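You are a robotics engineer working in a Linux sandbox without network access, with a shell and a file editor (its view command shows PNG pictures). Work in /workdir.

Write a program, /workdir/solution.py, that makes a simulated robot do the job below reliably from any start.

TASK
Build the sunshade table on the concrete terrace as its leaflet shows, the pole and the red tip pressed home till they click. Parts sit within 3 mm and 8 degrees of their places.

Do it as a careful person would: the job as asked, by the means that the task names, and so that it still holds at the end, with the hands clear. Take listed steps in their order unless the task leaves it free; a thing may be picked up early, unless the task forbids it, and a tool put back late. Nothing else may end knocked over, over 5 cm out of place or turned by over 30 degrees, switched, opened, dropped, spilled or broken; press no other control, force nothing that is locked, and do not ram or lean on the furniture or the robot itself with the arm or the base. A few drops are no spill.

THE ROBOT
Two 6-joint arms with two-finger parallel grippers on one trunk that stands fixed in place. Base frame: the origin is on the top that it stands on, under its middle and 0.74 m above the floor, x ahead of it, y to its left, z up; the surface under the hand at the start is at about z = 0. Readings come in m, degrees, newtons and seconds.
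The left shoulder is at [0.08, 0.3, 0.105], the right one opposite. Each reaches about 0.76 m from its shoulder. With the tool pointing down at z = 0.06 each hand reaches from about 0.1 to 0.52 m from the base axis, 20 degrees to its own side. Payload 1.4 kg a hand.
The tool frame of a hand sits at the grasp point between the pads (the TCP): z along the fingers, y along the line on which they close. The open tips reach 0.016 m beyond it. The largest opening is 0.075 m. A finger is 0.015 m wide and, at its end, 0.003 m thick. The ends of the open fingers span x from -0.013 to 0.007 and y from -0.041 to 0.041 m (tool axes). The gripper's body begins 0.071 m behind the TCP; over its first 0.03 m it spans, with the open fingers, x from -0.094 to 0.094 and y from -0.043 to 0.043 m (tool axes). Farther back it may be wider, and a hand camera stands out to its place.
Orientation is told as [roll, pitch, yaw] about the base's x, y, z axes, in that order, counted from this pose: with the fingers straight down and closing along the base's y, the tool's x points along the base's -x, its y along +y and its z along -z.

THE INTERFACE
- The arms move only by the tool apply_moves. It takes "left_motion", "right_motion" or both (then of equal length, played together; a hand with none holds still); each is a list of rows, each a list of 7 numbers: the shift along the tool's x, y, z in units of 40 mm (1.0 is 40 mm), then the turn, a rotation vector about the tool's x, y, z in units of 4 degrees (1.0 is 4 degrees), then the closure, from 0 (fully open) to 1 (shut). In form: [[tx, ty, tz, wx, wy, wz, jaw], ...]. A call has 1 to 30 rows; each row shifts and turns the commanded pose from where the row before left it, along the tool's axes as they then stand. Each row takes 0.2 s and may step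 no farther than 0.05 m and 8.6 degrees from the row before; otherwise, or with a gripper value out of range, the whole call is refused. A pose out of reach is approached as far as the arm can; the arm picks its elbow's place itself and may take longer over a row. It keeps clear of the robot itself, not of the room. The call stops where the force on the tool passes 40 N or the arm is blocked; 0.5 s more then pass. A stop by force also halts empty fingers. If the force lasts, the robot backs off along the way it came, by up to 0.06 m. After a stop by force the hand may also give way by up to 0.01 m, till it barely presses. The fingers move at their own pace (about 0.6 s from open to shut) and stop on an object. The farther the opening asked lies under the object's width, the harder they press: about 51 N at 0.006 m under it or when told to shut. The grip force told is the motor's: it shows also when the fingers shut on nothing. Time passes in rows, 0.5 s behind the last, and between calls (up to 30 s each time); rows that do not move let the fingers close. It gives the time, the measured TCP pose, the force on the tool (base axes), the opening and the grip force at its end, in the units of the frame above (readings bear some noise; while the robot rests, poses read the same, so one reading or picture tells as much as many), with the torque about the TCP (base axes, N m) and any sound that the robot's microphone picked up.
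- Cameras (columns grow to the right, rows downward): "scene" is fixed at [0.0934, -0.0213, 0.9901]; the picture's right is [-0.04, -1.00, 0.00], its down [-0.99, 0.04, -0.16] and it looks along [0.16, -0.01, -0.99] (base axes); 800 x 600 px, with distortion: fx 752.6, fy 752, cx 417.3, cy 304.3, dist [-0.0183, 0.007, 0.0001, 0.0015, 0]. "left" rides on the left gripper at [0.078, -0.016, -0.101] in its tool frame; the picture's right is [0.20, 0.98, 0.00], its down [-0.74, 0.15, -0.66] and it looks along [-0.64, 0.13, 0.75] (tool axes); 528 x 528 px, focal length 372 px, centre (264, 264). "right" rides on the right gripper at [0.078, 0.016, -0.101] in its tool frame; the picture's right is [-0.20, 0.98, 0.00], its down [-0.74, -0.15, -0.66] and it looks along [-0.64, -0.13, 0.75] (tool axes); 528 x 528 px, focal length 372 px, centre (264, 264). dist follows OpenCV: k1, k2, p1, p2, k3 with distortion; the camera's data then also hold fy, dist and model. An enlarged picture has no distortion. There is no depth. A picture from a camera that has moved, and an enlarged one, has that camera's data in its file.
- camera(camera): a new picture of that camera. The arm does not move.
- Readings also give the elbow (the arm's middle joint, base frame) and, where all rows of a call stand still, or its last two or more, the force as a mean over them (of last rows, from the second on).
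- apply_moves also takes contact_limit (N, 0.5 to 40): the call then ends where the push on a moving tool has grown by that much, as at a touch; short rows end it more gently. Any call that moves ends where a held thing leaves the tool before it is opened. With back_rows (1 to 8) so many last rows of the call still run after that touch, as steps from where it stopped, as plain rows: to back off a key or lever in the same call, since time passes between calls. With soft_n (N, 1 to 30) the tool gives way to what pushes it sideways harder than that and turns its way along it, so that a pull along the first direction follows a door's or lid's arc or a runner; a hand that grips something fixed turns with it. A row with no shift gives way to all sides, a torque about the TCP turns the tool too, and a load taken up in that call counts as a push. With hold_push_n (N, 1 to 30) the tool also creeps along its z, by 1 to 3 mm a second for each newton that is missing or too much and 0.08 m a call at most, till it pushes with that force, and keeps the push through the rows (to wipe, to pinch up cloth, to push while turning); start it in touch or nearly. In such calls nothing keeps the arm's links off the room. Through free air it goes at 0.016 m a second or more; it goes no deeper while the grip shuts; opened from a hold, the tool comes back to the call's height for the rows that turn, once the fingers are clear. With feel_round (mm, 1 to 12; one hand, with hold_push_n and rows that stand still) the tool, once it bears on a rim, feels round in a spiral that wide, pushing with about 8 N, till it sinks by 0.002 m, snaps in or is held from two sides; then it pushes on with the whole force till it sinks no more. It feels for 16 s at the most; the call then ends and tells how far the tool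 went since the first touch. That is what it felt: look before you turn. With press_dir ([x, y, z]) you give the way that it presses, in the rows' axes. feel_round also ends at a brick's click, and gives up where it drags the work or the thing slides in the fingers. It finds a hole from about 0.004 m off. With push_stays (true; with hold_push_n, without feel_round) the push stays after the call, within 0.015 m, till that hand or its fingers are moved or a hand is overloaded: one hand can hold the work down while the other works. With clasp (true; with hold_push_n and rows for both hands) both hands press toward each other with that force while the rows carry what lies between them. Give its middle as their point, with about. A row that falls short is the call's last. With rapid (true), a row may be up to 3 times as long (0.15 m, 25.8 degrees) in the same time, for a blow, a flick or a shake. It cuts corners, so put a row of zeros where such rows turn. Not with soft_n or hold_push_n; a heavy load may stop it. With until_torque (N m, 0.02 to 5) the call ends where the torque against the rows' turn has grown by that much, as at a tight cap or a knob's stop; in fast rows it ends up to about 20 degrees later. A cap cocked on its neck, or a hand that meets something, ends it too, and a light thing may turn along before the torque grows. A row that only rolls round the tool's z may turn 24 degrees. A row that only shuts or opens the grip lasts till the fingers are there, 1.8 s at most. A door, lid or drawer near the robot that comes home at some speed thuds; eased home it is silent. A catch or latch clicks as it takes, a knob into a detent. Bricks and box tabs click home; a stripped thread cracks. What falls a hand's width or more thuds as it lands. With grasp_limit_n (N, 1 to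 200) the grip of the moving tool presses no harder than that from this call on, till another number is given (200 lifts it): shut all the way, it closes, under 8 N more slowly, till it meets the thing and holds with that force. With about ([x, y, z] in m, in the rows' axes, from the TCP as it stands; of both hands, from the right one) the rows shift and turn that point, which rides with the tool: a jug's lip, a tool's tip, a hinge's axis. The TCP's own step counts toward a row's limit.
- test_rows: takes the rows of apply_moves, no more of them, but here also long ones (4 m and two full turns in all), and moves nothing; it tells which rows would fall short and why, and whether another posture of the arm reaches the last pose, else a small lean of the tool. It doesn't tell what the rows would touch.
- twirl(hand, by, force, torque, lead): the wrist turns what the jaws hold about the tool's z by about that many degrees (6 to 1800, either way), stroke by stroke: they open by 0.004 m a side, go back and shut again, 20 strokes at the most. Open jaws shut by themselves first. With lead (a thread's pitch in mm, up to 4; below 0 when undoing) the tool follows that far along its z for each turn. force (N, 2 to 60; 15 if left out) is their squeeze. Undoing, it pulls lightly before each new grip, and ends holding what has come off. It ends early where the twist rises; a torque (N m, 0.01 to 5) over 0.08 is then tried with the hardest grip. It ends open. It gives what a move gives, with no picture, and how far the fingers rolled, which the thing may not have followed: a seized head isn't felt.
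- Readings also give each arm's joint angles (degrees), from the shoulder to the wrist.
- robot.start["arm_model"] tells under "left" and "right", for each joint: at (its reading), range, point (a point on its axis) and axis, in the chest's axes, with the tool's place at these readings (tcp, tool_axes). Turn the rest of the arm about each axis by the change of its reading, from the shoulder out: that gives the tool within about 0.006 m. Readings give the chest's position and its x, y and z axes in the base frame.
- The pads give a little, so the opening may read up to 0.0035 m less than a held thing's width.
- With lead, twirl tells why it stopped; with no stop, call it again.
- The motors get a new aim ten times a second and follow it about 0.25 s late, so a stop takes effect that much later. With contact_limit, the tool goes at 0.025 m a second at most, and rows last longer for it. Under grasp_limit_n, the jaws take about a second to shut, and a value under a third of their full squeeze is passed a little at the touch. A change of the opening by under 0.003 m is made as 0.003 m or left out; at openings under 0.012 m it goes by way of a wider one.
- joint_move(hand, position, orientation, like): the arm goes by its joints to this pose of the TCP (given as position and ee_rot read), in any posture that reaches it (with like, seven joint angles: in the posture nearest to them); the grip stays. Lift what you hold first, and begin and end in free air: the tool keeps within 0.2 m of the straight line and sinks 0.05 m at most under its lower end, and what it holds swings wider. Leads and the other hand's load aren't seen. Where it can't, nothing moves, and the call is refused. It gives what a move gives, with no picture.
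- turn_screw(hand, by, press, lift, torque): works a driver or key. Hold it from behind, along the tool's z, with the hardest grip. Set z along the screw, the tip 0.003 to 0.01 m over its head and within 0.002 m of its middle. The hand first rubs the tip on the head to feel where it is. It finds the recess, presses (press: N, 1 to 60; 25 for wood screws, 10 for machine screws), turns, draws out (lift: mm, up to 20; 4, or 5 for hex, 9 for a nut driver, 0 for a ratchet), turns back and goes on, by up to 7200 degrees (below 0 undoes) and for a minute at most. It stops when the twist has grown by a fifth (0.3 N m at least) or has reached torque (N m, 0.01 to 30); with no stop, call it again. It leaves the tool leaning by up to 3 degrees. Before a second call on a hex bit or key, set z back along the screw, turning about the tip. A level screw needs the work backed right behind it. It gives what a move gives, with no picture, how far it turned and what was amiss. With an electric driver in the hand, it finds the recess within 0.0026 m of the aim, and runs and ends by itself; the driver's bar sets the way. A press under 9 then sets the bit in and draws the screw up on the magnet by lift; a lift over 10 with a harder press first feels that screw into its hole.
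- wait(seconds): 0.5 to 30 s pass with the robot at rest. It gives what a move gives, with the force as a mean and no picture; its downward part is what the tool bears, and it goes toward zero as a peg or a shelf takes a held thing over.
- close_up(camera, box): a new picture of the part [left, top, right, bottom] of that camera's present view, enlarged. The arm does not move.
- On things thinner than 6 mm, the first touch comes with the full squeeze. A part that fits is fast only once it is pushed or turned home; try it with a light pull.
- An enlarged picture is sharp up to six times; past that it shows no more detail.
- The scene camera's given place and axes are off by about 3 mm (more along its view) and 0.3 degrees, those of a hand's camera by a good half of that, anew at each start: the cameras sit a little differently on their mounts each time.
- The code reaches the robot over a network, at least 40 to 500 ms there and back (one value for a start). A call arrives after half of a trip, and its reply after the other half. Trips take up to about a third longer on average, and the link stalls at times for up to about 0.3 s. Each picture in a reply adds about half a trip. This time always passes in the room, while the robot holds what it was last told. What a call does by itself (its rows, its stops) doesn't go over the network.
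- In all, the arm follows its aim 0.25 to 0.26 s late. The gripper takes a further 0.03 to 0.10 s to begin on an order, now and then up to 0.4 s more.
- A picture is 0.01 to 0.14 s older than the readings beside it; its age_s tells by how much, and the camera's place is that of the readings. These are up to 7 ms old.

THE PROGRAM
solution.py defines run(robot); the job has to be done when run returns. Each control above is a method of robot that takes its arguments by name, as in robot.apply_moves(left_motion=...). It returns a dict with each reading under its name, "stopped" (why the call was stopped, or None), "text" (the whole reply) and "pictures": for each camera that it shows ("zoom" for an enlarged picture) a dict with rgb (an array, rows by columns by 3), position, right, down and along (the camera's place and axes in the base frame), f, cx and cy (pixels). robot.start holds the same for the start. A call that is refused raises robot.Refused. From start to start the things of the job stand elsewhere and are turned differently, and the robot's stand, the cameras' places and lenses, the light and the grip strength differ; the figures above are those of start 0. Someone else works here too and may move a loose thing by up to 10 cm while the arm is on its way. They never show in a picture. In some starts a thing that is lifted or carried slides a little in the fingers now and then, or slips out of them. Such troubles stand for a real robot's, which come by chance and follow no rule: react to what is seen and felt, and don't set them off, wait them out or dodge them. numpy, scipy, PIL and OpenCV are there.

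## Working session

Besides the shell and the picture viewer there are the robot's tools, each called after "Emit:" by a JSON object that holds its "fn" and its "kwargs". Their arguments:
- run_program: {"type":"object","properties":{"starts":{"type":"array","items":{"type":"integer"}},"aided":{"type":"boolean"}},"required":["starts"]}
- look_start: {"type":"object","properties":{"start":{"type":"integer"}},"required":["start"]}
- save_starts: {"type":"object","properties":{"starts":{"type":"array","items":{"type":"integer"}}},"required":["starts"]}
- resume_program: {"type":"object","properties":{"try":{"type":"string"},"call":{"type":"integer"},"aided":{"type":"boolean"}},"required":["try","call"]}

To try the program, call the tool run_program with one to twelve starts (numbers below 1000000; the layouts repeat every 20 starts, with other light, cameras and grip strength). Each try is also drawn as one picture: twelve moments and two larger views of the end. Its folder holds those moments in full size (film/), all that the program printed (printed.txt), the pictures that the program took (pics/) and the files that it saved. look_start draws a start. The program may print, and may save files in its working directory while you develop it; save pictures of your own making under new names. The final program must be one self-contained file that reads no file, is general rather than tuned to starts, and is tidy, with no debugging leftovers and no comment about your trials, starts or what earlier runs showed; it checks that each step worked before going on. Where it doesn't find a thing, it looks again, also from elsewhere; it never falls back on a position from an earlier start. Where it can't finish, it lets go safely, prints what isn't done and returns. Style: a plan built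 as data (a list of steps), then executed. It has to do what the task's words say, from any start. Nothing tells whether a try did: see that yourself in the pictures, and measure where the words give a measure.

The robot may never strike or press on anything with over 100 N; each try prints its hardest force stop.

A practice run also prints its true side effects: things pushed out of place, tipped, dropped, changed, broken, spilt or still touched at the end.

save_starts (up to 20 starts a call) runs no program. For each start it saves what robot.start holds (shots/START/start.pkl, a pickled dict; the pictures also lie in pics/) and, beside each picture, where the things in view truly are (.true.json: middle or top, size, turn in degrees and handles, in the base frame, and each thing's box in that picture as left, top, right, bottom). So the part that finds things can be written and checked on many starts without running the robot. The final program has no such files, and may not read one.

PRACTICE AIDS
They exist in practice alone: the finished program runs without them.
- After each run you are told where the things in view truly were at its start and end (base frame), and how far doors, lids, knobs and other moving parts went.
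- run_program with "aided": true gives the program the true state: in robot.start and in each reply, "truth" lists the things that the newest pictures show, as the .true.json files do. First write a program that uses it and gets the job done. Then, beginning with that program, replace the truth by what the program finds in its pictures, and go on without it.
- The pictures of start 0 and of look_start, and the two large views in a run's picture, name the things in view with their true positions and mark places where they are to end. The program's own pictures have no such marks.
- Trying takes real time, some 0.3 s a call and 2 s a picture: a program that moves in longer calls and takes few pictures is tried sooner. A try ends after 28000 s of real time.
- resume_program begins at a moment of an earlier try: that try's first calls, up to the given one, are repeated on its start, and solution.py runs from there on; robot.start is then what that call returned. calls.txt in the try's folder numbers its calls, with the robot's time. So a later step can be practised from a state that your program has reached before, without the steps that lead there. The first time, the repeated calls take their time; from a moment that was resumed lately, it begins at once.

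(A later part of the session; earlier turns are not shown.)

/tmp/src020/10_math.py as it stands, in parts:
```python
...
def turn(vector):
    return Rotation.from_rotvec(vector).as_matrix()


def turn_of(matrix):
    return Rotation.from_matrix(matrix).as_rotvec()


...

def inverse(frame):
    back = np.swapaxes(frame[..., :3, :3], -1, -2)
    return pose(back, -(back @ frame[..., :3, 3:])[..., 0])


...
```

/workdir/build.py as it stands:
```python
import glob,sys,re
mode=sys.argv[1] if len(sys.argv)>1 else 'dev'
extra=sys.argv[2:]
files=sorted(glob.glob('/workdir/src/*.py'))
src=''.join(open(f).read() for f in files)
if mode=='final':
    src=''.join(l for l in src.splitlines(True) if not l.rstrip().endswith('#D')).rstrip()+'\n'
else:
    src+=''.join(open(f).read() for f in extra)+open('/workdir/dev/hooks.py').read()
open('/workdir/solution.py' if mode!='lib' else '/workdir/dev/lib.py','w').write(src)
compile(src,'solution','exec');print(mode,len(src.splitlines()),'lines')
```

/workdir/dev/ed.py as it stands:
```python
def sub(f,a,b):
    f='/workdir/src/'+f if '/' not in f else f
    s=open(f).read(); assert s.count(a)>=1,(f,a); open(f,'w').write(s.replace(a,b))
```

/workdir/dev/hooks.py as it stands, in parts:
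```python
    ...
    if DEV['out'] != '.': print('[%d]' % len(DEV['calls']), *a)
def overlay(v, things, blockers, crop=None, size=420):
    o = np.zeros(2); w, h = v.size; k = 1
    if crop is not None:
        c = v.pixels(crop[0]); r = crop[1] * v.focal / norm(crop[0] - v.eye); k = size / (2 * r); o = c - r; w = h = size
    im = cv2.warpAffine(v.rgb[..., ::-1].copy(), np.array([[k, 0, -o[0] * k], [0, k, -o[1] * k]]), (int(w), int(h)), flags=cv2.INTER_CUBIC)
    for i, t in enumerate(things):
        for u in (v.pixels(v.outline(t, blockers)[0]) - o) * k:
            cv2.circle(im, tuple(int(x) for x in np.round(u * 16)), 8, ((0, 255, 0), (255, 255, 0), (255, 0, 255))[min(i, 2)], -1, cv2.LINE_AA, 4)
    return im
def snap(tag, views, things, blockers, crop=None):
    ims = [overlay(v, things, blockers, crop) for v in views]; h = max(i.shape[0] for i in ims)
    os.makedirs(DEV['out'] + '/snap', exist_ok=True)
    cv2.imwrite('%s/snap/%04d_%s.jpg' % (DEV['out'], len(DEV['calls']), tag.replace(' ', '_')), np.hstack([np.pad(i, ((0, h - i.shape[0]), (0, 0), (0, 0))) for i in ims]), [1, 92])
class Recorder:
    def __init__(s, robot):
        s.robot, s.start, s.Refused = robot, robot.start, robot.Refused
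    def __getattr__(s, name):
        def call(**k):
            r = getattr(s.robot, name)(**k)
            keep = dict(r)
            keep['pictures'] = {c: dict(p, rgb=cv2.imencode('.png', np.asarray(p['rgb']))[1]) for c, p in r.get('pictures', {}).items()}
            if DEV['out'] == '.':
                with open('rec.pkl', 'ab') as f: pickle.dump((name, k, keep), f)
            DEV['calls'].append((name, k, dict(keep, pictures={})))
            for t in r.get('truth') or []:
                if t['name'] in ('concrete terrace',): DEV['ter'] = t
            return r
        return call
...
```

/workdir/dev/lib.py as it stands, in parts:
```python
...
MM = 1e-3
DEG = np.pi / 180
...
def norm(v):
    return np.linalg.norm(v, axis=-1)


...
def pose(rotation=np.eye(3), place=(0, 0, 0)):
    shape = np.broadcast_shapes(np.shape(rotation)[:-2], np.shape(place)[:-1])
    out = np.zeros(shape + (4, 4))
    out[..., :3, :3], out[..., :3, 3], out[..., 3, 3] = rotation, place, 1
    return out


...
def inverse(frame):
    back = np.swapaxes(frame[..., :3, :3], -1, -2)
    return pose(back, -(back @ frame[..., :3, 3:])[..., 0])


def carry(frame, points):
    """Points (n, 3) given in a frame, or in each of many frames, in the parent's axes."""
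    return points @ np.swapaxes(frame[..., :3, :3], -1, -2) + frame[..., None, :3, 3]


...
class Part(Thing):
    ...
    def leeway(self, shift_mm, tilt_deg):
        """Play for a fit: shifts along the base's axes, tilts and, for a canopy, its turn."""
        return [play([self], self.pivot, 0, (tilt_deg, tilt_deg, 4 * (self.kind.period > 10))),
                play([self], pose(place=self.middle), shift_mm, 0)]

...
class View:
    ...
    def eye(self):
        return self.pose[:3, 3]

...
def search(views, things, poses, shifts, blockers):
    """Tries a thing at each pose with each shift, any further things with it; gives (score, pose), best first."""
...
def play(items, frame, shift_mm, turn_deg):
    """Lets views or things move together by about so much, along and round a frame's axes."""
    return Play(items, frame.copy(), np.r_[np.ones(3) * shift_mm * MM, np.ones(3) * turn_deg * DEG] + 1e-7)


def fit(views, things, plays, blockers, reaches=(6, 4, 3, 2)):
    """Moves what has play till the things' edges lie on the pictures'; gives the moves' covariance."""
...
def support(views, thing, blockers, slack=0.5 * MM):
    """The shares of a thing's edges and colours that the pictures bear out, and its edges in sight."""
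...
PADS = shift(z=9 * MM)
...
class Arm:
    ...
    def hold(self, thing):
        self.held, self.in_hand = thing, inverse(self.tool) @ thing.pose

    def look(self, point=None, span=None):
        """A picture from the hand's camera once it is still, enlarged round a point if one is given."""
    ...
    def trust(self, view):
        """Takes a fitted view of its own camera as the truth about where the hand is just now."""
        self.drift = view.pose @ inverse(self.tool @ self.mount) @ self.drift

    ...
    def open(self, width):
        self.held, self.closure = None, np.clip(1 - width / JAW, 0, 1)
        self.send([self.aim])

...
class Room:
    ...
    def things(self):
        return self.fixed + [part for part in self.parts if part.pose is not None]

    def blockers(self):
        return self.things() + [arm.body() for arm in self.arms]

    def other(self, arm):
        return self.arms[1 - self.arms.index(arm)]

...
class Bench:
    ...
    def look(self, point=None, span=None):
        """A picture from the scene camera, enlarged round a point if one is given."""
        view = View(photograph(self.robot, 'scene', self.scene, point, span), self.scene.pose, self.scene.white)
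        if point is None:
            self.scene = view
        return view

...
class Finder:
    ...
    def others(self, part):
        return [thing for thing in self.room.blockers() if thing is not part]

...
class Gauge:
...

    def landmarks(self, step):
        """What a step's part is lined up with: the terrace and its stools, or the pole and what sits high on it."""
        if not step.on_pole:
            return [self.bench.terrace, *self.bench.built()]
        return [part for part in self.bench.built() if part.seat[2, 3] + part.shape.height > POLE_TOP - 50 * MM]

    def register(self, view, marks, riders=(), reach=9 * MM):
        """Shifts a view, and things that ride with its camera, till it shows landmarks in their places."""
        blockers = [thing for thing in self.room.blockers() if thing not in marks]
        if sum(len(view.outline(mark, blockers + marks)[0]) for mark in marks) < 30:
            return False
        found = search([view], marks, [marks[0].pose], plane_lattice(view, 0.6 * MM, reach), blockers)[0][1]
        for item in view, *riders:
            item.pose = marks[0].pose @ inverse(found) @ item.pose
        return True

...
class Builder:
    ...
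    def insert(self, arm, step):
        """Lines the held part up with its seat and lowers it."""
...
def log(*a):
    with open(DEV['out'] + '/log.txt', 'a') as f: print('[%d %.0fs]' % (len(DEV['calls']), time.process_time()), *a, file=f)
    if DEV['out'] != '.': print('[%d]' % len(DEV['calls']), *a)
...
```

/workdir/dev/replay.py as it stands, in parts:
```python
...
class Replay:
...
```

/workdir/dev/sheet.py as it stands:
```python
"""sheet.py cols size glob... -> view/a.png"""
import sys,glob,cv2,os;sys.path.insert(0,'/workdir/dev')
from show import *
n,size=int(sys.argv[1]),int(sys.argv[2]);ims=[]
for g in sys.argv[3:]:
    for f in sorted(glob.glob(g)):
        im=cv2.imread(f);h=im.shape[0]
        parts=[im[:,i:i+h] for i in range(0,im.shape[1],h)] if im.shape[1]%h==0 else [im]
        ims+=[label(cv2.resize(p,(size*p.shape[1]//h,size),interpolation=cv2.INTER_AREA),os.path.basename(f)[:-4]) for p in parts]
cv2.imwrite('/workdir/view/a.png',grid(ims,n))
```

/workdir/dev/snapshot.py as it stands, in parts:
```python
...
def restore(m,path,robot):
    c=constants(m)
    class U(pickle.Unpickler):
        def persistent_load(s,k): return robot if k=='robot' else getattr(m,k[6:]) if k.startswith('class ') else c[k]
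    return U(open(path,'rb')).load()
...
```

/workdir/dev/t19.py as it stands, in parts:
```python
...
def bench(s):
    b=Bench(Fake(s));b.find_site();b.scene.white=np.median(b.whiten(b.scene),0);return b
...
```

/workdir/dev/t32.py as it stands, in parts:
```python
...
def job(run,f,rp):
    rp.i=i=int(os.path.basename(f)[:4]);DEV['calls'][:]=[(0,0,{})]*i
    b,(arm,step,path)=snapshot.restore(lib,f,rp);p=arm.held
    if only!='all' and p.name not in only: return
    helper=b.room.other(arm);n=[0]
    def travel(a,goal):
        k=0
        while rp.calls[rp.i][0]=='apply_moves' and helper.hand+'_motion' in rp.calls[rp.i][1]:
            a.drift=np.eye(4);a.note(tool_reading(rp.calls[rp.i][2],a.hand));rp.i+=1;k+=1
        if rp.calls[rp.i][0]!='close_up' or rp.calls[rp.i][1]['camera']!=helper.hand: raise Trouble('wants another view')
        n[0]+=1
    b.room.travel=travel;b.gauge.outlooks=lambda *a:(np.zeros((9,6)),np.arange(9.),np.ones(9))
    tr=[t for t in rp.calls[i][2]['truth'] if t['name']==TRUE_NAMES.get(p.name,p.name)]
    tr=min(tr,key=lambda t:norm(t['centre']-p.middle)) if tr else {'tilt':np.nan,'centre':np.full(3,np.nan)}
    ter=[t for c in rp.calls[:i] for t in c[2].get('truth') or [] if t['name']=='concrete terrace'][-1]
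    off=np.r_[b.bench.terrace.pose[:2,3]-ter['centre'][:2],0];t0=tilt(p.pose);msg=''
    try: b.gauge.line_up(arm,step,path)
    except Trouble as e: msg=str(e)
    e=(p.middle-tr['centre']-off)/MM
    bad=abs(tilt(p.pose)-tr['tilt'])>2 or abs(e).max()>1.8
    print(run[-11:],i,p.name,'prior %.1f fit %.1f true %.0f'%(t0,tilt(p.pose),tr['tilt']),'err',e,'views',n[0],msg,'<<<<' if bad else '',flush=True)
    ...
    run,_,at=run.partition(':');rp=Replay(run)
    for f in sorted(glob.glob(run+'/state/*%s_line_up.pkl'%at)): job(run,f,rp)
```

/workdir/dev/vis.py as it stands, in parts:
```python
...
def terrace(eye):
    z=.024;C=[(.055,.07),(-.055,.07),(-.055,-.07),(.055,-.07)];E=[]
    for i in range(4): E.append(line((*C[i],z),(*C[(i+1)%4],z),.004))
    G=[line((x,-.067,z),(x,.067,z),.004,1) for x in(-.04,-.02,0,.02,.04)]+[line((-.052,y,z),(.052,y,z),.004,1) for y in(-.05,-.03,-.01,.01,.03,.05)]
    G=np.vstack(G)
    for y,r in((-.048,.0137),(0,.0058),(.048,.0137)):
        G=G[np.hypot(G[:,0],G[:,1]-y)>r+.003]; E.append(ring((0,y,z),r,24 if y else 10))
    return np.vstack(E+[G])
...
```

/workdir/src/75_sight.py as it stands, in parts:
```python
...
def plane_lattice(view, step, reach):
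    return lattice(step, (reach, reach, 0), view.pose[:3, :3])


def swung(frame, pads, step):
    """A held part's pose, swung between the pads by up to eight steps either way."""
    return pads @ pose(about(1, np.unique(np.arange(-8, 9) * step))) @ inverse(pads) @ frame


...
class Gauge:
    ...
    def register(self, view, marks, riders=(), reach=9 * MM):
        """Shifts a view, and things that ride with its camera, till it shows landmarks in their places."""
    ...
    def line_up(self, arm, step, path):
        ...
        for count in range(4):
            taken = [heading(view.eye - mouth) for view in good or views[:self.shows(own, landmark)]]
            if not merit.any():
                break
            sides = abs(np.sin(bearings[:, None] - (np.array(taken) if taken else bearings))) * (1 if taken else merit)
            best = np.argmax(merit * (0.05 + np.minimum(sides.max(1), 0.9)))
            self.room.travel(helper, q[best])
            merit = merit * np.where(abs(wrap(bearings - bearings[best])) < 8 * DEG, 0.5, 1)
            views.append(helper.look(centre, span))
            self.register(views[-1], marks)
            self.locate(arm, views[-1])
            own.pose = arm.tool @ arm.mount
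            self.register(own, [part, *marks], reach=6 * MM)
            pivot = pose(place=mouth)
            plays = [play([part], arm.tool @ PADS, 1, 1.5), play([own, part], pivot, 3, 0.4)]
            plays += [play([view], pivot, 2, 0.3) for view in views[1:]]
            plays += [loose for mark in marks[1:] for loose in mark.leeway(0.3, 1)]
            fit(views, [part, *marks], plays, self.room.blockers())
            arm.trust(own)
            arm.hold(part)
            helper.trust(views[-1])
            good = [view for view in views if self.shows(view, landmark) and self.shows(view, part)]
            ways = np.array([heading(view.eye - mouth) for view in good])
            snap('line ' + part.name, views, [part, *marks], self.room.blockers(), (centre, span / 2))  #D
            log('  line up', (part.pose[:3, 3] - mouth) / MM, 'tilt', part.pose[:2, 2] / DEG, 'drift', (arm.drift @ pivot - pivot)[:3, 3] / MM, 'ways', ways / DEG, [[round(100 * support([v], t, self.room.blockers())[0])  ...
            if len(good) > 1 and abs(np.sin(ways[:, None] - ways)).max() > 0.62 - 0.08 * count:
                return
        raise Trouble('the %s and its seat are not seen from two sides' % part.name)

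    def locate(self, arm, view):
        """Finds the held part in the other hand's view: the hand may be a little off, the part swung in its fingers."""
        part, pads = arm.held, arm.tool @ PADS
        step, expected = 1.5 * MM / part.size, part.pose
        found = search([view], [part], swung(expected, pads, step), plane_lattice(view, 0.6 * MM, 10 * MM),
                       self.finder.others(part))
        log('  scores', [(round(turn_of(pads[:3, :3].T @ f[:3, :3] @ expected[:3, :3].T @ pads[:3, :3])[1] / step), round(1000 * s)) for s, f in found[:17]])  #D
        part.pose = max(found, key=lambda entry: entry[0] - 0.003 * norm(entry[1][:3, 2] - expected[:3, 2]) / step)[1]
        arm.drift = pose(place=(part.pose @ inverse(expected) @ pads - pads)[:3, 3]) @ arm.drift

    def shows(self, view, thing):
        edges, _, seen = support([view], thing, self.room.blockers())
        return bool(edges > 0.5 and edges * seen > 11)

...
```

View /workdir/view/a.png

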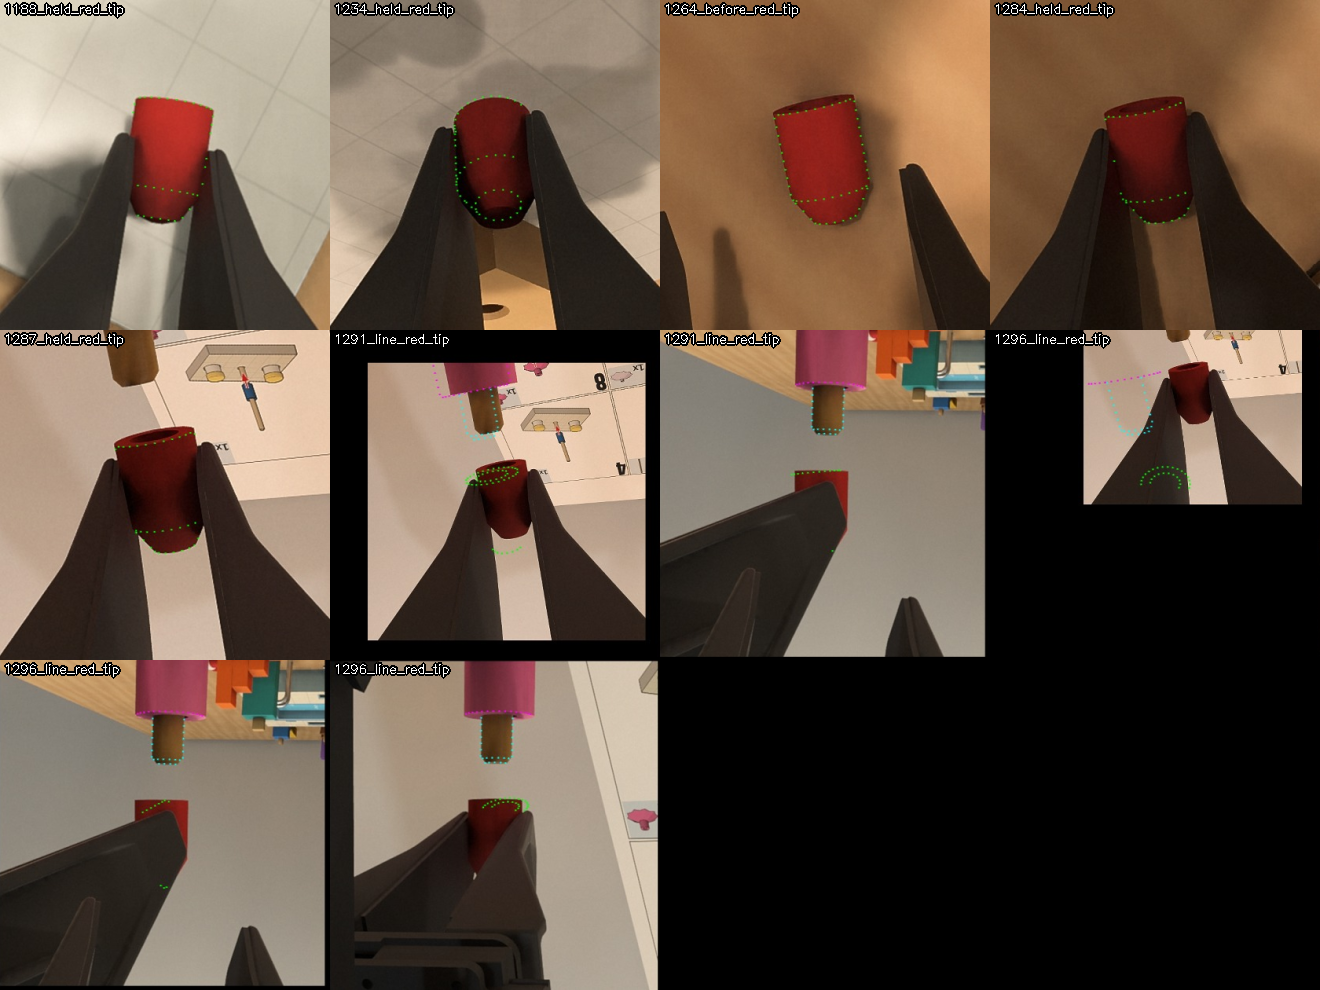

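```bash
cd /workdir && (time python3 dev/snapshot.py runs/022_start15 runs/022_start6) > /tmp/s1.txt 2>&1 &
cd /workdir && (time python3 dev/snapshot.py runs/022_start0 runs/022_start17 ) > /tmp/s2.txt 2>&1 &
sleep 575; cat /tmp/s1.txt /tmp/s2.txt
```

```text
stool into the left well: let go on purpose
pole into the terrace: let go on purpose
pole into the terrace: the fingers did not close on the bamboo pole
pole into the terrace: the fingers did not close on the bamboo pole
pole into the terrace: the bamboo pole is no longer where it was
short sleeve onto the pole: let go on purpose
table top onto the pole: let go on purpose
long sleeve onto the pole: let go on purpose
large canopy onto the pole: let go on purpose
large canopy onto the pole: the right arm was stopped: stopped in row 6 (right hand): the held thing left the tool; the commanded pose is now the measured one
small canopy onto the pole: let go on purpose
red tip onto the pole: the left arm was stopped: stopped in row 24 (left hand): the held thing left the tool; the commanded pose is now the measured one
red tip onto the pole: let go on purpose
red tip onto the pole: the red tip sits badly in the fingers
red tip onto the pole: the right arm was stopped: stopped in row 7 (right hand): the held thing left the tool; the commanded pose is now the measured one
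red tip onto the pole: the red tip and its seat are not seen from two sides
red tip onto the pole: no free way for the left arm
red tip onto the pole: no free way for the left arm
red tip onto the pole: no free way for the left arm
Not done: red tip onto the pole
runs/022_start15 1352
```

```bash
cd /workdir && cat /tmp/s1.txt /tmp/s2.txt | tail -5; ps aux | grep snapshot | head; python3 build.py lib; V=1 SNAP=1 python3 dev/t32.py runs/022_start15:1286 2>&1 | cut -c1-250; ls runs/022_start15/state | tail -8
```

```text
red tip onto the pole: no free way for the left arm
red tip onto the pole: no free way for the left arm
red tip onto the pole: no free way for the left arm
Not done: red tip onto the pole
runs/022_start15 1352
agent     7836  0.0  0.0   4320  2660 ?        S    04:20   0:00 grep snapshot
lib 2163 lines
[1286]   support red tip 0.89 0.63 33
[1286]   in hand [-0.1 -0.   0.1] [ 0.  0. -0.] width 13.4
[1286]   scores [(7, 570), (2, 569), (8, 554), (1, 548), (6, 540), (3, 485), (0, 480), (5, 468), (4, 418), (-1, 405), (-3, 311), (-2, 308), (-4, 285), (-5, 262), (-8, 239), (-6, 236), (-7, 235)]
[1286]   line up [-2.4  1.3  9.4] tilt [ 6.  -1.4] drift [-3.9 -0.2  0.2] ways [] [[41, 35], [61, 91]]
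[1286]   scores [(6, 523), (7, 518), (5, 496), (8, 486), (3, 439), (0, 434), (4, 432), (1, 427), (2, 418), (-1, 260), (-2, 109), (-8, 0), (-7, 0), (-6, 0), (-5, 0), (-4, 0), (-3, 0)]
[1286]   line up [-3.1  5.4 11. ] tilt [18.3 -6.8] drift [-14.6   1.3   1.6] ways [] [[13, 5], [13, 92], [27, 86]]
[1286]   scores [(5, 452), (1, 441), (4, 439), (2, 428), (1, 423), (2, 420), (3, 417), (3, 404), (0, 390), (0, 384), (-1, 320), (-2, 68), (-5, 0), (-4, 0), (-3, 0), (-3, 0), (-2, 0)]
[1286]   line up [-10.7   9.1  11. ] tilt [12.2 -7.6] drift [-55.5  23.3   7.4] ways [] [[0, 0], [0, 100], [34, 82], [34, 85]]
[1286]   scores [(-1, 0), (-1, 0), (-1, 0), (-1, 0), (-1, 0), (-1, 0), (0, 0), (0, 0), (0, 0), (0, 0), (0, 0), (0, 0), (0, 0), (0, 0), (0, 0), (0, 0), (0, 0)]
[1286]   line up [-53.3  21.   17.2] tilt [ 5.9 -2.7] drift [-77.7  43.1   3.6] ways [] [[0, 0], [0, 0], [0, 73], [0, 87], [0, 90]]
022_start15 1286 red tip prior 0.1 fit 50.2 true 1 err [-52.2  18.5   3.9] views 4 the red tip and its seat are not seen from two sides <<<<
1263_before_grip.pkl
1283_in_fingers.pkl
1284_insert.pkl
1286_in_fingers.pkl
1286_line_up.pkl
1322_attempt.pkl
1337_attempt.pkl
1343_attempt.pkl
```

```bash
cd /workdir && cat > dev/t34.py <<'EOF'
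import sys,os;sys.path.insert(0,'dev')
os.environ['V']='1'
import t32
from t32 import *
n=[0]
def wrapf(obj,name):
    f=getattr(obj,name)
    def g(*a,**k):
        r=f(*a,**k)
        fr=sys._getframe(1)
        if fr.f_code.co_name=='line_up':
            L=fr.f_locals
            if 'views' in L:
                s=L['self'];n[0]+=1
                print(name,(L['part'].pose[:3,3]-L['mouth'])/MM,L['part'].pose[:2,2]/DEG,[[round(100 * support([v], t, s.room.blockers())[0]) for t in (L['part'], L['landmark'])] for v in L['views']], 'own in tool',(inverse(L['part'].pose)@L['own'].pose)[:3,3]/MM)
                if n[0]<7: SN('d%d_%s'%(n[0],name),L['views'],[L['part'],*L['marks']],s.room.blockers(),(L['centre'],0.03))
        return r
    setattr(obj,name,g)
import importlib
src=open('dev/hooks.py').read()
exec(src[src.index('def overlay'):src.index('class Recorder')].replace('def snap','def SN'),vars(lib));SN=lib.SN
wrapf(lib.Gauge,'register');wrapf(lib.Gauge,'locate');wrapf(lib,'fit')
run,_,at=sys.argv[1].partition(':');rp=Replay(run)
job(run,glob.glob(run+'/state/*%s_line_up.pkl'%at)[0],rp)
EOF
rm -f view/snap/*; python3 dev/t34.py runs/022_start15:1286 2>&1 | cut -c1-200 | head -14; python3 dev/sheet.py 4 380 view/snap/*_d[1-5]*
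```

```text
[1286]   support red tip 0.89 0.63 33
[1286]   in hand [-0.1 -0.   0.1] [ 0.  0. -0.] width 13.4
register [0.5 0.4 9.8] [0.  0.1] [[74, 84]] own in tool [-134.7   17.   -19.9]
register [0.5 0.4 9.8] [0.  0.1] [[67, 84], [37, 23]] own in tool [-134.7   17.   -19.9]
[1286]   scores [(7, 570), (2, 569), (8, 554), (1, 548), (6, 540), (3, 485), (0, 480), (5, 468), (4, 418), (-1, 405), (-3, 311), (-2, 308), (-4, 285), (-5, 262), (-8, 239), (-6, 236), (-7, 235)]
locate [-1.6  1.2 10.2] [ 5.6 -1.9] [[40, 84], [54, 23]] own in tool [-127.9   17.1  -34. ]
register [-1.6  1.2 10.2] [ 5.6 -1.9] [[33, 35], [54, 23]] own in tool [-123.8   17.2  -33.4]
fit [-2.4  1.3  9.4] [ 6.  -1.4] [[40, 35], [66, 91]] own in tool [-121.8   17.8  -33.1]
[1286]   line up [-2.4  1.3  9.4] tilt [ 6.  -1.4] drift [-3.9 -0.2  0.2] ways [] [[41, 35], [61, 91]]
register [-2.4  1.3  9.4] [ 6.  -1.4] [[41, 35], [61, 91], [91, 37]] own in tool [-121.8   17.8  -33.1]
[1286]   scores [(6, 523), (7, 518), (5, 496), (8, 486), (3, 439), (0, 434), (4, 432), (1, 427), (2, 418), (-1, 260), (-2, 109), (-8, 0), (-7, 0), (-6, 0), (-5, 0), (-4, 0), (-3, 0)]
locate [-4.1  5.7 11.4] [20.7 -6.9] [[48, 35], [39, 91], [52, 37]] own in tool [-89.8  16.  -67.7]
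register [-4.1  5.7 11.4] [20.7 -6.9] [[22, 9], [39, 91], [52, 37]] own in tool [-64.   16.8 -60.8]
fit [-3.1  5.4 11. ] [18.3 -6.8] [[13, 5], [20, 92], [27, 86]] own in tool [-55.7  17.2 -57. ]
```

View /workdir/view/a.png

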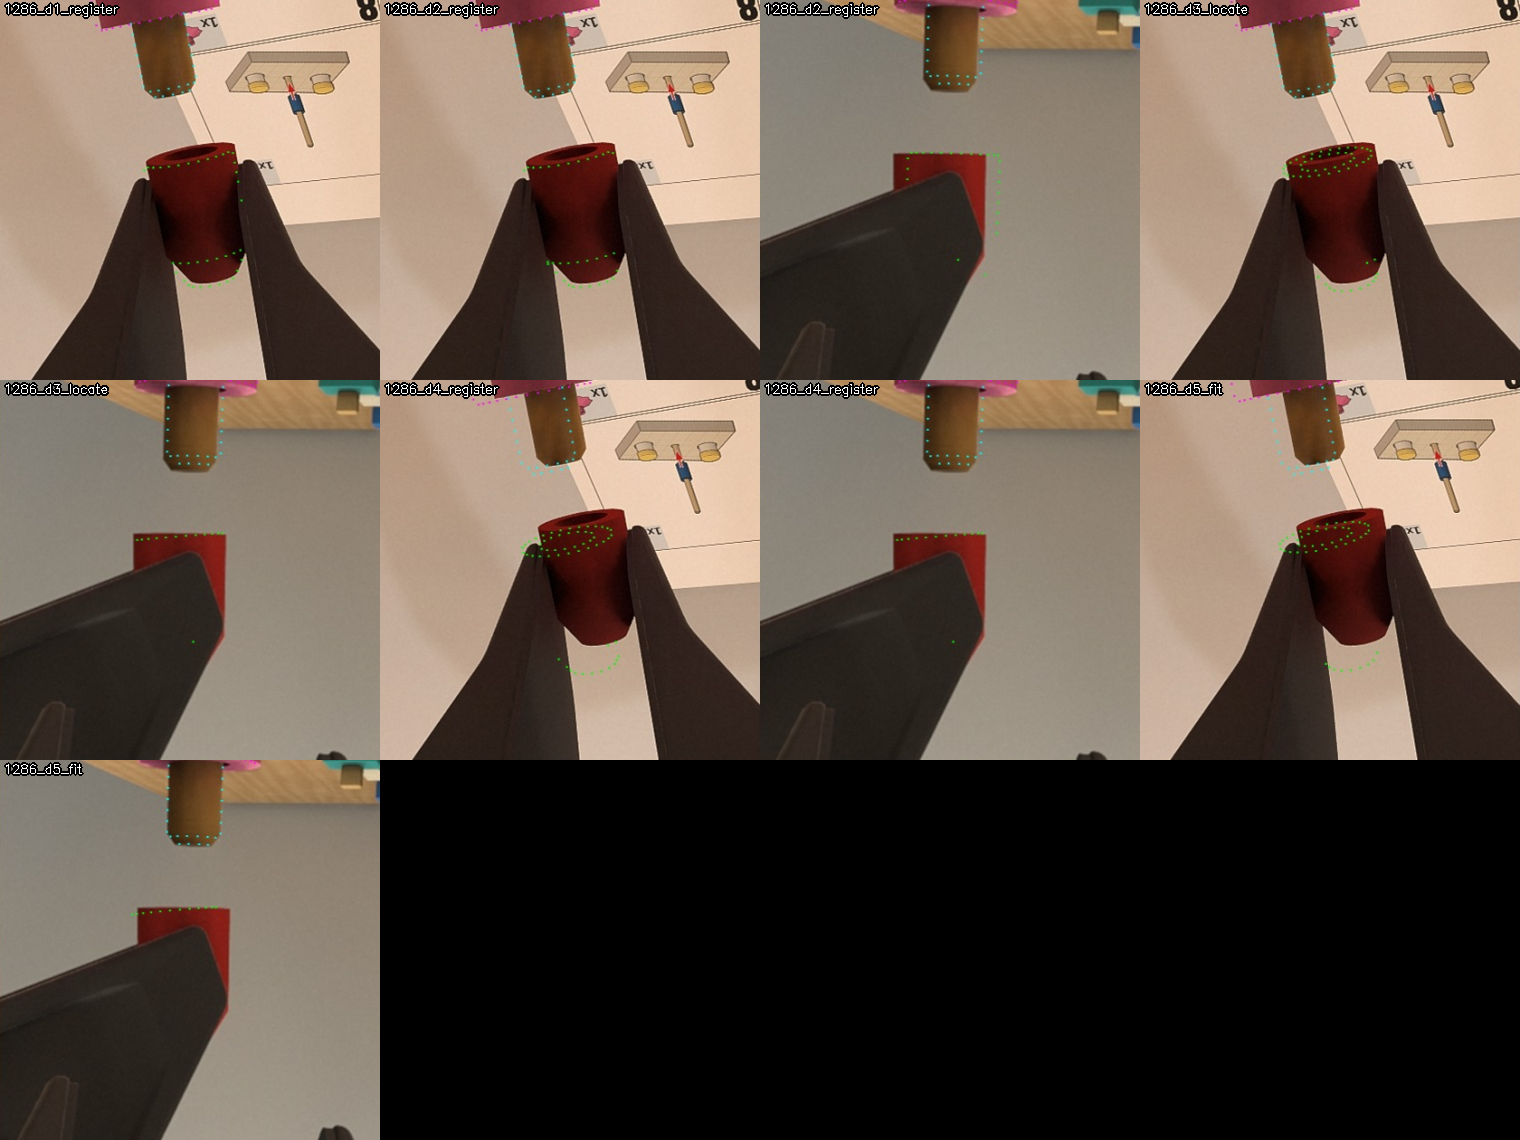

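```bash
cd /workdir && cp -r src /tmp/src_022 && cat > dev/e18.py <<'EOF'
import sys;sys.path.insert(0,'/workdir/dev')
from ed import sub
f='75_sight.py'
sub(f,'''            views.append(helper.look(centre, span))
            self.register(views[-1], marks)
            self.locate(arm, views[-1])
            own.pose = arm.tool @ arm.mount
            self.register(own, [part, *marks], reach=6 * MM)
            pivot = pose(place=mouth)
            plays = [play([part], arm.tool @ PADS, 1, 1.5), play([own, part], pivot, 3, 0.4)]
            plays += [play([view], pivot, 2, 0.3) for view in views[1:]]
            plays += [loose for mark in marks[1:] for loose in mark.leeway(0.3, 1)]
            fit(views, [part, *marks], plays, self.room.blockers())
            arm.trust(own)
            arm.hold(part)
            helper.trust(views[-1])
''','''            view = helper.look(centre, span)
            self.register(view, marks)
            if self.reconcile(arm, [*views, view], marks, pose(place=mouth)):
                views.append(view)
                helper.trust(view)
''')
sub(f,"(arm.drift @ pivot - pivot)[:3, 3] / MM","(carry(arm.drift, mouth[None])[0] - mouth) / MM")
s=open('/workdir/src/'+f).read()
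a=s.index('    def locate(');b=s.index('    def shows(')
s=s[:a]+'''    def reconcile(self, arm, views, marks, pivot):
        """Fits hand and held part to the other hand's newest view and those before; tells whether that view helps."""
        part, own, items = arm.held, views[0], [arm.held, *views, *marks]

        def agreement(newest):
            pairs = [(view, thing) for view in views[:-1] for thing in (part, marks[0])] + newest
            shares = [support([view], thing, self.room.blockers()) for view, thing in pairs]
            return sum((edges - 0.45) * seen for edges, _, seen in shares)

        def adopt(poses):
            for item, frame in zip(items, poses):
                item.pose = frame
            arm.trust(own)
            arm.hold(part)

        before = [item.pose for item in items]
        outcomes = [(agreement([]), before)]
        for doubt, frame in self.locate(arm, views[-1]):
            pads = arm.tool @ PADS
            adopt([frame, pose(place=(frame @ inverse(part.pose) @ pads - pads)[:3, 3]) @ own.pose])
            self.register(own, [part, *marks], reach=6 * MM)
            plays = [play([part], arm.tool @ PADS, 1, 1.5), play([own, part], pivot, 3, 0.4)]
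            plays += [play([view], pivot, 2, 0.3) for view in views[1:]]
            plays += [loose for mark in marks[1:] for loose in mark.leeway(0.3, 1)]
            fit(views, [part, *marks], plays, self.room.blockers())
            adopt([item.pose for item in items])
            outcomes.append((agreement([(views[-1], part)]) - doubt, [item.pose for item in items]))
            adopt(before)
        log('  outcomes', [(round(merit, 1), poses[0][:2, 2] / DEG) for merit, poses in outcomes])  #D
        best = max(outcomes, key=lambda outcome: outcome[0])[1]
        adopt(best)
        return best is not before

    def locate(self, arm, view):
        """Where the other hand's view may have the held part, as it was gripped or swung between the pads: (doubt, pose)."""
        part = arm.held
        step = 1.5 * MM / part.size
        found = search([view], [part], swung(part.pose, arm.tool @ PADS, step), plane_lattice(view, 0.6 * MM, 10 * MM),
                       self.finder.others(part))
        found = [(round(norm(frame[:3, 2] - part.pose[:3, 2]) / step), frame) for _, frame in found]
        return [(min(steps, 2), frame) for rank, (steps, frame) in enumerate(found) if rank == 0 or steps == 0]

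'''+s[b:]
open('/workdir/src/'+f,'w').write(s)
EOF
python3 dev/e18.py; python3 build.py lib; V=1 SNAP=1 python3 dev/t32.py runs/022_start15:1286 2>&1 | cut -c1-250; cat /tmp/s1.txt /tmp/s2.txt | grep runs/
```

```text
lib 2187 lines
/workdir/dev/lib.py:431: RuntimeWarning: divide by zero encountered in divide
  long_enough = norm(along) > 0.03 * MM * self.focal / norm(points - self.eye)
/workdir/dev/lib.py:244: RuntimeWarning: invalid value encountered in divide
  along = np.clip(rays @ to.T / (rays ** 2).sum(1)[:, None], 0, 1)
/workdir/dev/lib.py:514: RuntimeWarning: divide by zero encountered in scalar divide
  shrink = int(np.clip(step * view.focal / norm(trial[0].middle - view.eye) / 1.6, 1, 6))
[1286]   support red tip 0.89 0.63 33
[1286]   in hand [-0.1 -0.   0.1] [ 0.  0. -0.] width 13.4
[1286]   outcomes [(np.float64(17.0), array([0. , 0.1])), (np.float64(-6.1), array([18.3, -6.3])), (np.float64(-11.4), array([ 3.2, -0.5]))]
[1286]   line up [0.5 0.4 9.8] tilt [0.  0.1] drift [-116.4   46.1   10.1] ways [153.4] [[61, 84]]
[1286]   outcomes [(np.float64(19.1), array([0. , 0.1])), (np.float64(-2.4), array([ 2.7, -0.9]))]
[1286]   line up [0.5 0.4 9.8] tilt [0.  0.1] drift [-122.    61.    -9.5] ways [153.4] [[61, 84]]
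[1286]   outcomes [(np.float64(19.1), array([0. , 0.1])), (np.float64(-2.0), array([ 0., -0.]))]
[1286]   line up [0.5 0.4 9.8] tilt [0.  0.1] drift [-122.    61.   -10.2] ways [153.4] [[61, 84]]
[1286]   outcomes [(np.float64(19.1), array([0. , 0.1])), (np.float64(-2.0), array([ 0., -0.]))]
[1286]   line up [0.5 0.4 9.8] tilt [0.  0.1] drift [-122.    61.   -10.2] ways [153.4] [[61, 84]]
022_start15 1286 red tip prior 0.1 fit 0.3 true 1 err [ 0.5 -1.6  0.3] views 4 the red tip and its seat are not seen from two sides 
runs/022_start15 1352
```

```bash
cd /workdir && cat > dev/t35.py <<'EOF'
import sys,glob,os;sys.path.insert(0,'dev')
import lib,snapshot
from lib import *
def e(p): return abs(p[:3,:3].T@p[:3,:3]-np.eye(3)).max()
for run in sys.argv[1:]:
  for f in sorted(glob.glob(run+'/state/*_line_up.pkl')):
    b,(arm,step,path)=snapshot.restore(lib,f,None)
    print(f[5:],'terrace %.1e scene %.1e in_hand %.1e'%(e(b.bench.terrace.pose),e(b.bench.scene.pose),e(arm.in_hand)))
EOF
python3 dev/t35.py runs/022_start15 runs/021_start15 runs/021_start2
```

```text
022_start15/state/0126_line_up.pkl terrace 8.9e-15 scene 2.7e-15 in_hand 2.4e-15
022_start15/state/0241_line_up.pkl terrace 8.0e-14 scene 2.7e-15 in_hand 1.1e-13
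022_start15/state/0526_line_up.pkl terrace 1.8e-10 scene 2.7e-15 in_hand 1.3e-12
022_start15/state/0612_line_up.pkl terrace 1.6e-09 scene 2.7e-15 in_hand 2.2e-15
022_start15/state/0730_line_up.pkl terrace 1.4e-08 scene 2.7e-15 in_hand 7.9e-13
022_start15/state/0846_line_up.pkl terrace 1.3e-07 scene 2.7e-15 in_hand 5.3e-15
022_start15/state/0991_line_up.pkl terrace 3.5e-06 scene 2.7e-15 in_hand 4.6e-15
022_start15/state/1105_line_up.pkl terrace 3.1e-05 scene 2.7e-15 in_hand 9.2e-15
022_start15/state/1286_line_up.pkl terrace 7.5e-03 scene 2.7e-15 in_hand 7.0e-15
021_start15/state/0104_line_up.pkl terrace 2.2e-16 scene 3.3e-15 in_hand 1.6e-15
021_start15/state/0213_line_up.pkl terrace 2.8e-15 scene 3.3e-15 in_hand 1.1e-13
021_start15/state/0294_line_up.pkl terrace 7.9e-15 scene 3.3e-15 in_hand 3.3e-15
021_start15/state/0366_line_up.pkl terrace 2.4e-14 scene 3.3e-15 in_hand 7.3e-15
021_start2/state/0121_line_up.pkl terrace 8.9e-15 scene 2.0e-15 in_hand 3.8e-15
021_start2/state/0187_line_up.pkl terrace 2.6e-14 scene 2.0e-15 in_hand 3.3e-15
021_start2/state/0263_line_up.pkl terrace 7.9e-14 scene 2.0e-15 in_hand 1.4e-14
021_start2/state/0351_line_up.pkl terrace 2.4e-13 scene 2.0e-15 in_hand 4.0e-15
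021_start2/state/0435_line_up.pkl terrace 7.1e-13 scene 2.0e-15 in_hand 7.3e-15
021_start2/state/0511_line_up.pkl terrace 2.1e-12 scene 2.0e-15 in_hand 2.6e-15
021_start2/state/0586_line_up.pkl terrace 6.4e-12 scene 2.0e-15 in_hand 8.5e-15
021_start2/state/0667_line_up.pkl terrace 1.9e-11 scene 2.0e-15 in_hand 3.4e-15
021_start2/state/0773_line_up.pkl terrace 1.7e-10 scene 2.0e-15 in_hand 1.4e-13
```

```bash
cd /workdir && python3 - <<'EOF'
import sys;sys.path.insert(0,'/workdir/dev')
from ed import sub
sub('10_math.py','''def inverse(frame):
    back = np.swapaxes(frame[..., :3, :3], -1, -2)
    return pose(back, -(back @ frame[..., :3, 3:])[..., 0])
''','''def inverse(frame):
    return np.linalg.inv(frame)
''')
sub('/workdir/dev/t32.py',"    helper=b.room.other(arm);n=[0]\n","    helper=b.room.other(arm);n=[0]\n    for t in b.room.things(): t.pose=pose(turn(turn_of(t.pose[:3,:3])),t.pose[:3,3])\n")
EOF
python3 build.py lib; V=1 SNAP=1 python3 dev/t32.py runs/022_start15:1286 2>&1 | cut -c1-250; cat /tmp/s1.txt /tmp/s2.txt | grep runs/
```

```text
lib 2186 lines
[1286]   support red tip 0.89 0.63 33
[1286]   in hand [-0.1 -0.   0.1] [ 0.  0. -0.] width 13.4
[1286]   outcomes [(np.float64(19.7), array([0. , 0.1])), (np.float64(39.5), array([ 0.9, -0. ]))]
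[1286]   line up [-0.9  1.6  9.2] tilt [ 0.9 -0. ] drift [-1.   0.3 -0.5] ways [153.4  76.4] [[90, 89], [97, 87]]
022_start15 1286 red tip prior 0.1 fit 0.9 true 1 err [-0.7 -0.4 -0.3] views 1  
runs/022_start15 1352
```

```bash
cd /workdir && grep -n -E 'stool|entered|lowered|measured|wriggled' runs/022_start6/log.txt | cut -c1-200 | head -60
```

```text
25:[75 32s] ===== stool into the left well
33:[81 37s]   support stool 0.93 0.86 96
34:[81 37s]   at stool [ -85.9 -230.9   24.6] tilt 1.1 err [-0.1  0.1 -0.4] true tilt 0
35:[82 40s]   support stool 0.97 0.83 130
36:[82 40s]   at stool [-97.1 -78.1  24.5] tilt 0.8 err [-0.1  0.  -0.5] true tilt 0
45:[86 44s] plan stool right 1.3
46:[86 46s] plan stool right 0.7
48:[92 46s]   support stool 0.97 0.82 127
50:[109 47s]   support stool 0.97 0.78 113
52:[110 47s] DROP stool [114.  -70.5  36.9]
54:[115 47s] ===== stool into the left well
56:[121 51s]   support stool 0.85 0.72 132
57:[121 51s]   at stool [-138.6  -90.5   13.2] tilt 84.1 err [0.3 0.6 0.2] true tilt 86
58:[121 52s] plan stool right 2.4
59:[121 52s] plan stool None inf
64:[125 60s]   support stool 0.95 0.84 90
66:[140 60s]   support stool 0.95 0.84 86
68:[144 62s]   support stool 1.00 0.87 85
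76:[183 69s]   entered, left 0.9
77:[184 69s]   measured [ 0.1 -0.5  8.6] tilt [ 0.  -0.2] turn -0.1
78:[184 69s]   support stool 1.00 0.89 39
79:[186 69s]   lowered, left 0.6 drop 0 lever 84
80:[197 72s]   measured [-0.1 -0.2 -0.4] tilt [2.  0.4] turn 0.0
81:[197 72s]   support stool 0.96 0.78 97
82:[197 72s]   TRUE stool [ 0. 48. 29.] {'yaw': 70.0, 'tilt': 0} terrace [230.  20.  15.] {'yaw': -90.0, 'tilt': 0}
83:[197 72s] ===== stool into the right well
85:[203 75s] plan stool None inf
90:[207 85s]   support stool 0.87 0.70 125
92:[217 85s]   support stool 0.94 0.43 86
94:[220 87s]   support stool 0.91 0.71 84
97:[256 90s] gone stool 0.08 0.57 139
98:[257 92s]   support stool 0.89 0.72 139
99:[257 92s]   at stool [  93.8 -334.7   13.4] tilt 83.9 err [-0.4  0.2  0.4] true tilt 86
100:[257 93s] plan stool right 2.7
103:[262 99s]   support stool 0.75 0.83 118
105:[277 100s]   support stool 0.82 0.84 112
107:[282 104s]   support stool 0.92 0.85 112
111:[301 107s]   entered, left 2.6
112:[303 107s]   measured [-0.4  0.7  9.8] tilt [-0.3  0.1] turn 0.1
113:[303 107s]   support stool 0.78 0.74 58
114:[311 107s]   wriggled from 8.7 to [-0.5 -3.  -4.3]
115:[316 107s]   lowered, left 0.7 drop 0 lever 166
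116:[327 110s]   measured [-0.   0.2  0.9] tilt [-0.1  0.5] turn 0.0
117:[327 110s]   support stool 0.48 0.74 89
118:[327 110s]   TRUE stool [  1. -46.  35.] {'yaw': -9.0, 'tilt': 9} terrace [230.  21.  15.] {'yaw': -90.0, 'tilt': 0}
```

```bash
cd /workdir && grep -E '^\[(28[5-9]|29[0-9]|30[0-9]|31[0-9]|32[0-9])\]' runs/022_start6/trace.txt | cut -c1-160; python3 dev/sheet.py 3 420 runs/022_start6/snap/{0282,0303,0327}* runs/022_start6/snap/028[3-9]*
```

```text
[286] glide [ 0.2  0.8 -7.3] [0.1 0.5 0.1] [0.2 0.4 0.1]
[287] glide [-0.3 -0.2 -6. ] [-0.4  0.9  0. ] [ 0.1 -0.1  0.4]
[288] glide [ 0.3  0.2 -1.5] [-0.1  0.6 -0. ] [ 0.3 -0.1  0.6]
[289] glide [ 0.  -0.4  0.3] [-0.1  0.6 -0.1] [ 0.2  0.4 -0.3]
[289] glide [  0.   -0.4 -11.7] [-0.1  0.6 -0.1] [ 0.2  0.4 -0.3]
[290] glide [-0.3 -0.9 -9.4] [-0.1  0.6 -0.1] [0.5 0.8 0.3]
[291] glide [-0.4 -0.7 -9.3] [-0.   0.6 -0.1] [0.6 0.3 0.8]
[292] glide [ 0.2  0.5 -7.8] [0.  0.5 0.1] [ 1.2 -0.2  0. ]
[293] glide [ 0.5  1.  -6.6] [0.  0.5 0.1] [ 0.3 -0.4  0.9]
[294] glide [ 0.2  0.2 -6.8] [-0.   0.6 -0. ] [ 0.7 -0.7  0.1]
[295] glide [ 0.1 -0.4 -5.2] [-0.1  0.6 -0.1] [-0.9 -0.2  0.1]
[296] glide [ 0.2  0.1 -3.1] [-0.   0.6 -0.1] [-1.1  0.   0.1]
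[297] glide [ 0.2 -0.2 -2.5] [-0.1  0.6 -0.1] [-0.5 -2.5  1.9]
[298] glide [-0.2 -0.  -2.4] [-0.1  0.7  0. ] [-1.4 -2.6  3.8]
[299] glide [-0.5 -0.7 -2.6] [-0.4  0.8  0. ] [-0.7 -4.4  5.3]
[300] relax [-0.2 -2.5  2.9] [-1.   0.6  0. ] [225.6 -33.1  57.4]
[303] glide [ 0.   0.  -8.9] [-0.5  0.8 -0.1] [-0.6 -0.1  4.4]
[304] glide [-1.  -1.2 -8.7] [-0.9  1.  -0.1] [-3.  -5.8  9.2]
[305] relax [-4.  -5.5  9.6] [-0.8  0.8 -0.1] [227.4 -31.8  57. ]
[307] relax [0.3 0.7 0. ] [-0.1  0.2 -0.1] [226.3 -30.9  55.7]
[310] relax [1.5 1.6 0.9] [0.7 0.  0. ] [226.3 -30.9  52.9]
[311] glide [-0.  -0.  -4.3] [-1.2  0.5 -0.1] [0.3 0.3 1.5]
[312] glide [-0.3  0.  -2.4] [-1.   0.4 -0. ] [-0.4 -2.3  4. ]
[313] glide [-0.1  0.  -2.4] [-1.   0.4  0. ] [-0.2 -3.5  5.4]
[314] glide [ 0.3 -0.3 -2.2] [-1.   0.3 -0.2] [-4.5 -6.3  9.7]
[315] glide [ 0.  -0.  -1.5] [-0.9  0.3 -0. ] [-4.1 -9.  11.5]
[316] glide [ 0.3 -0.2 -0.7] [-0.8  0.2 -0.1] [ -4.7 -10.   13.6]
[317] relax [ -5.2 -10.3  12.8] [0.3 0.5 0.7] [226.9 -30.5  49.2]
[319] relax [-0.7 -2.8  3. ] [0.5 0.  0.3] [227.3 -29.6  50.8]
[321] glide [ 0.  0. 24.] [0. 0. 0.] [ 0.  -0.1  0.1]
[322] glide [ 1.   1.5 15.2] [ 0.5 -0.3  0. ] [-0.3 -0.5 -0.4]
[323] glide [-0.4 -0.3  1. ] [ 0.6 -0.2  0.1] [ 0.9 -0.5 -0.3]
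[324] glide [ 0.  -0.2 -0.3] [ 0.6 -0.3 -0. ] [ 1.   1.1 -1. ]
```

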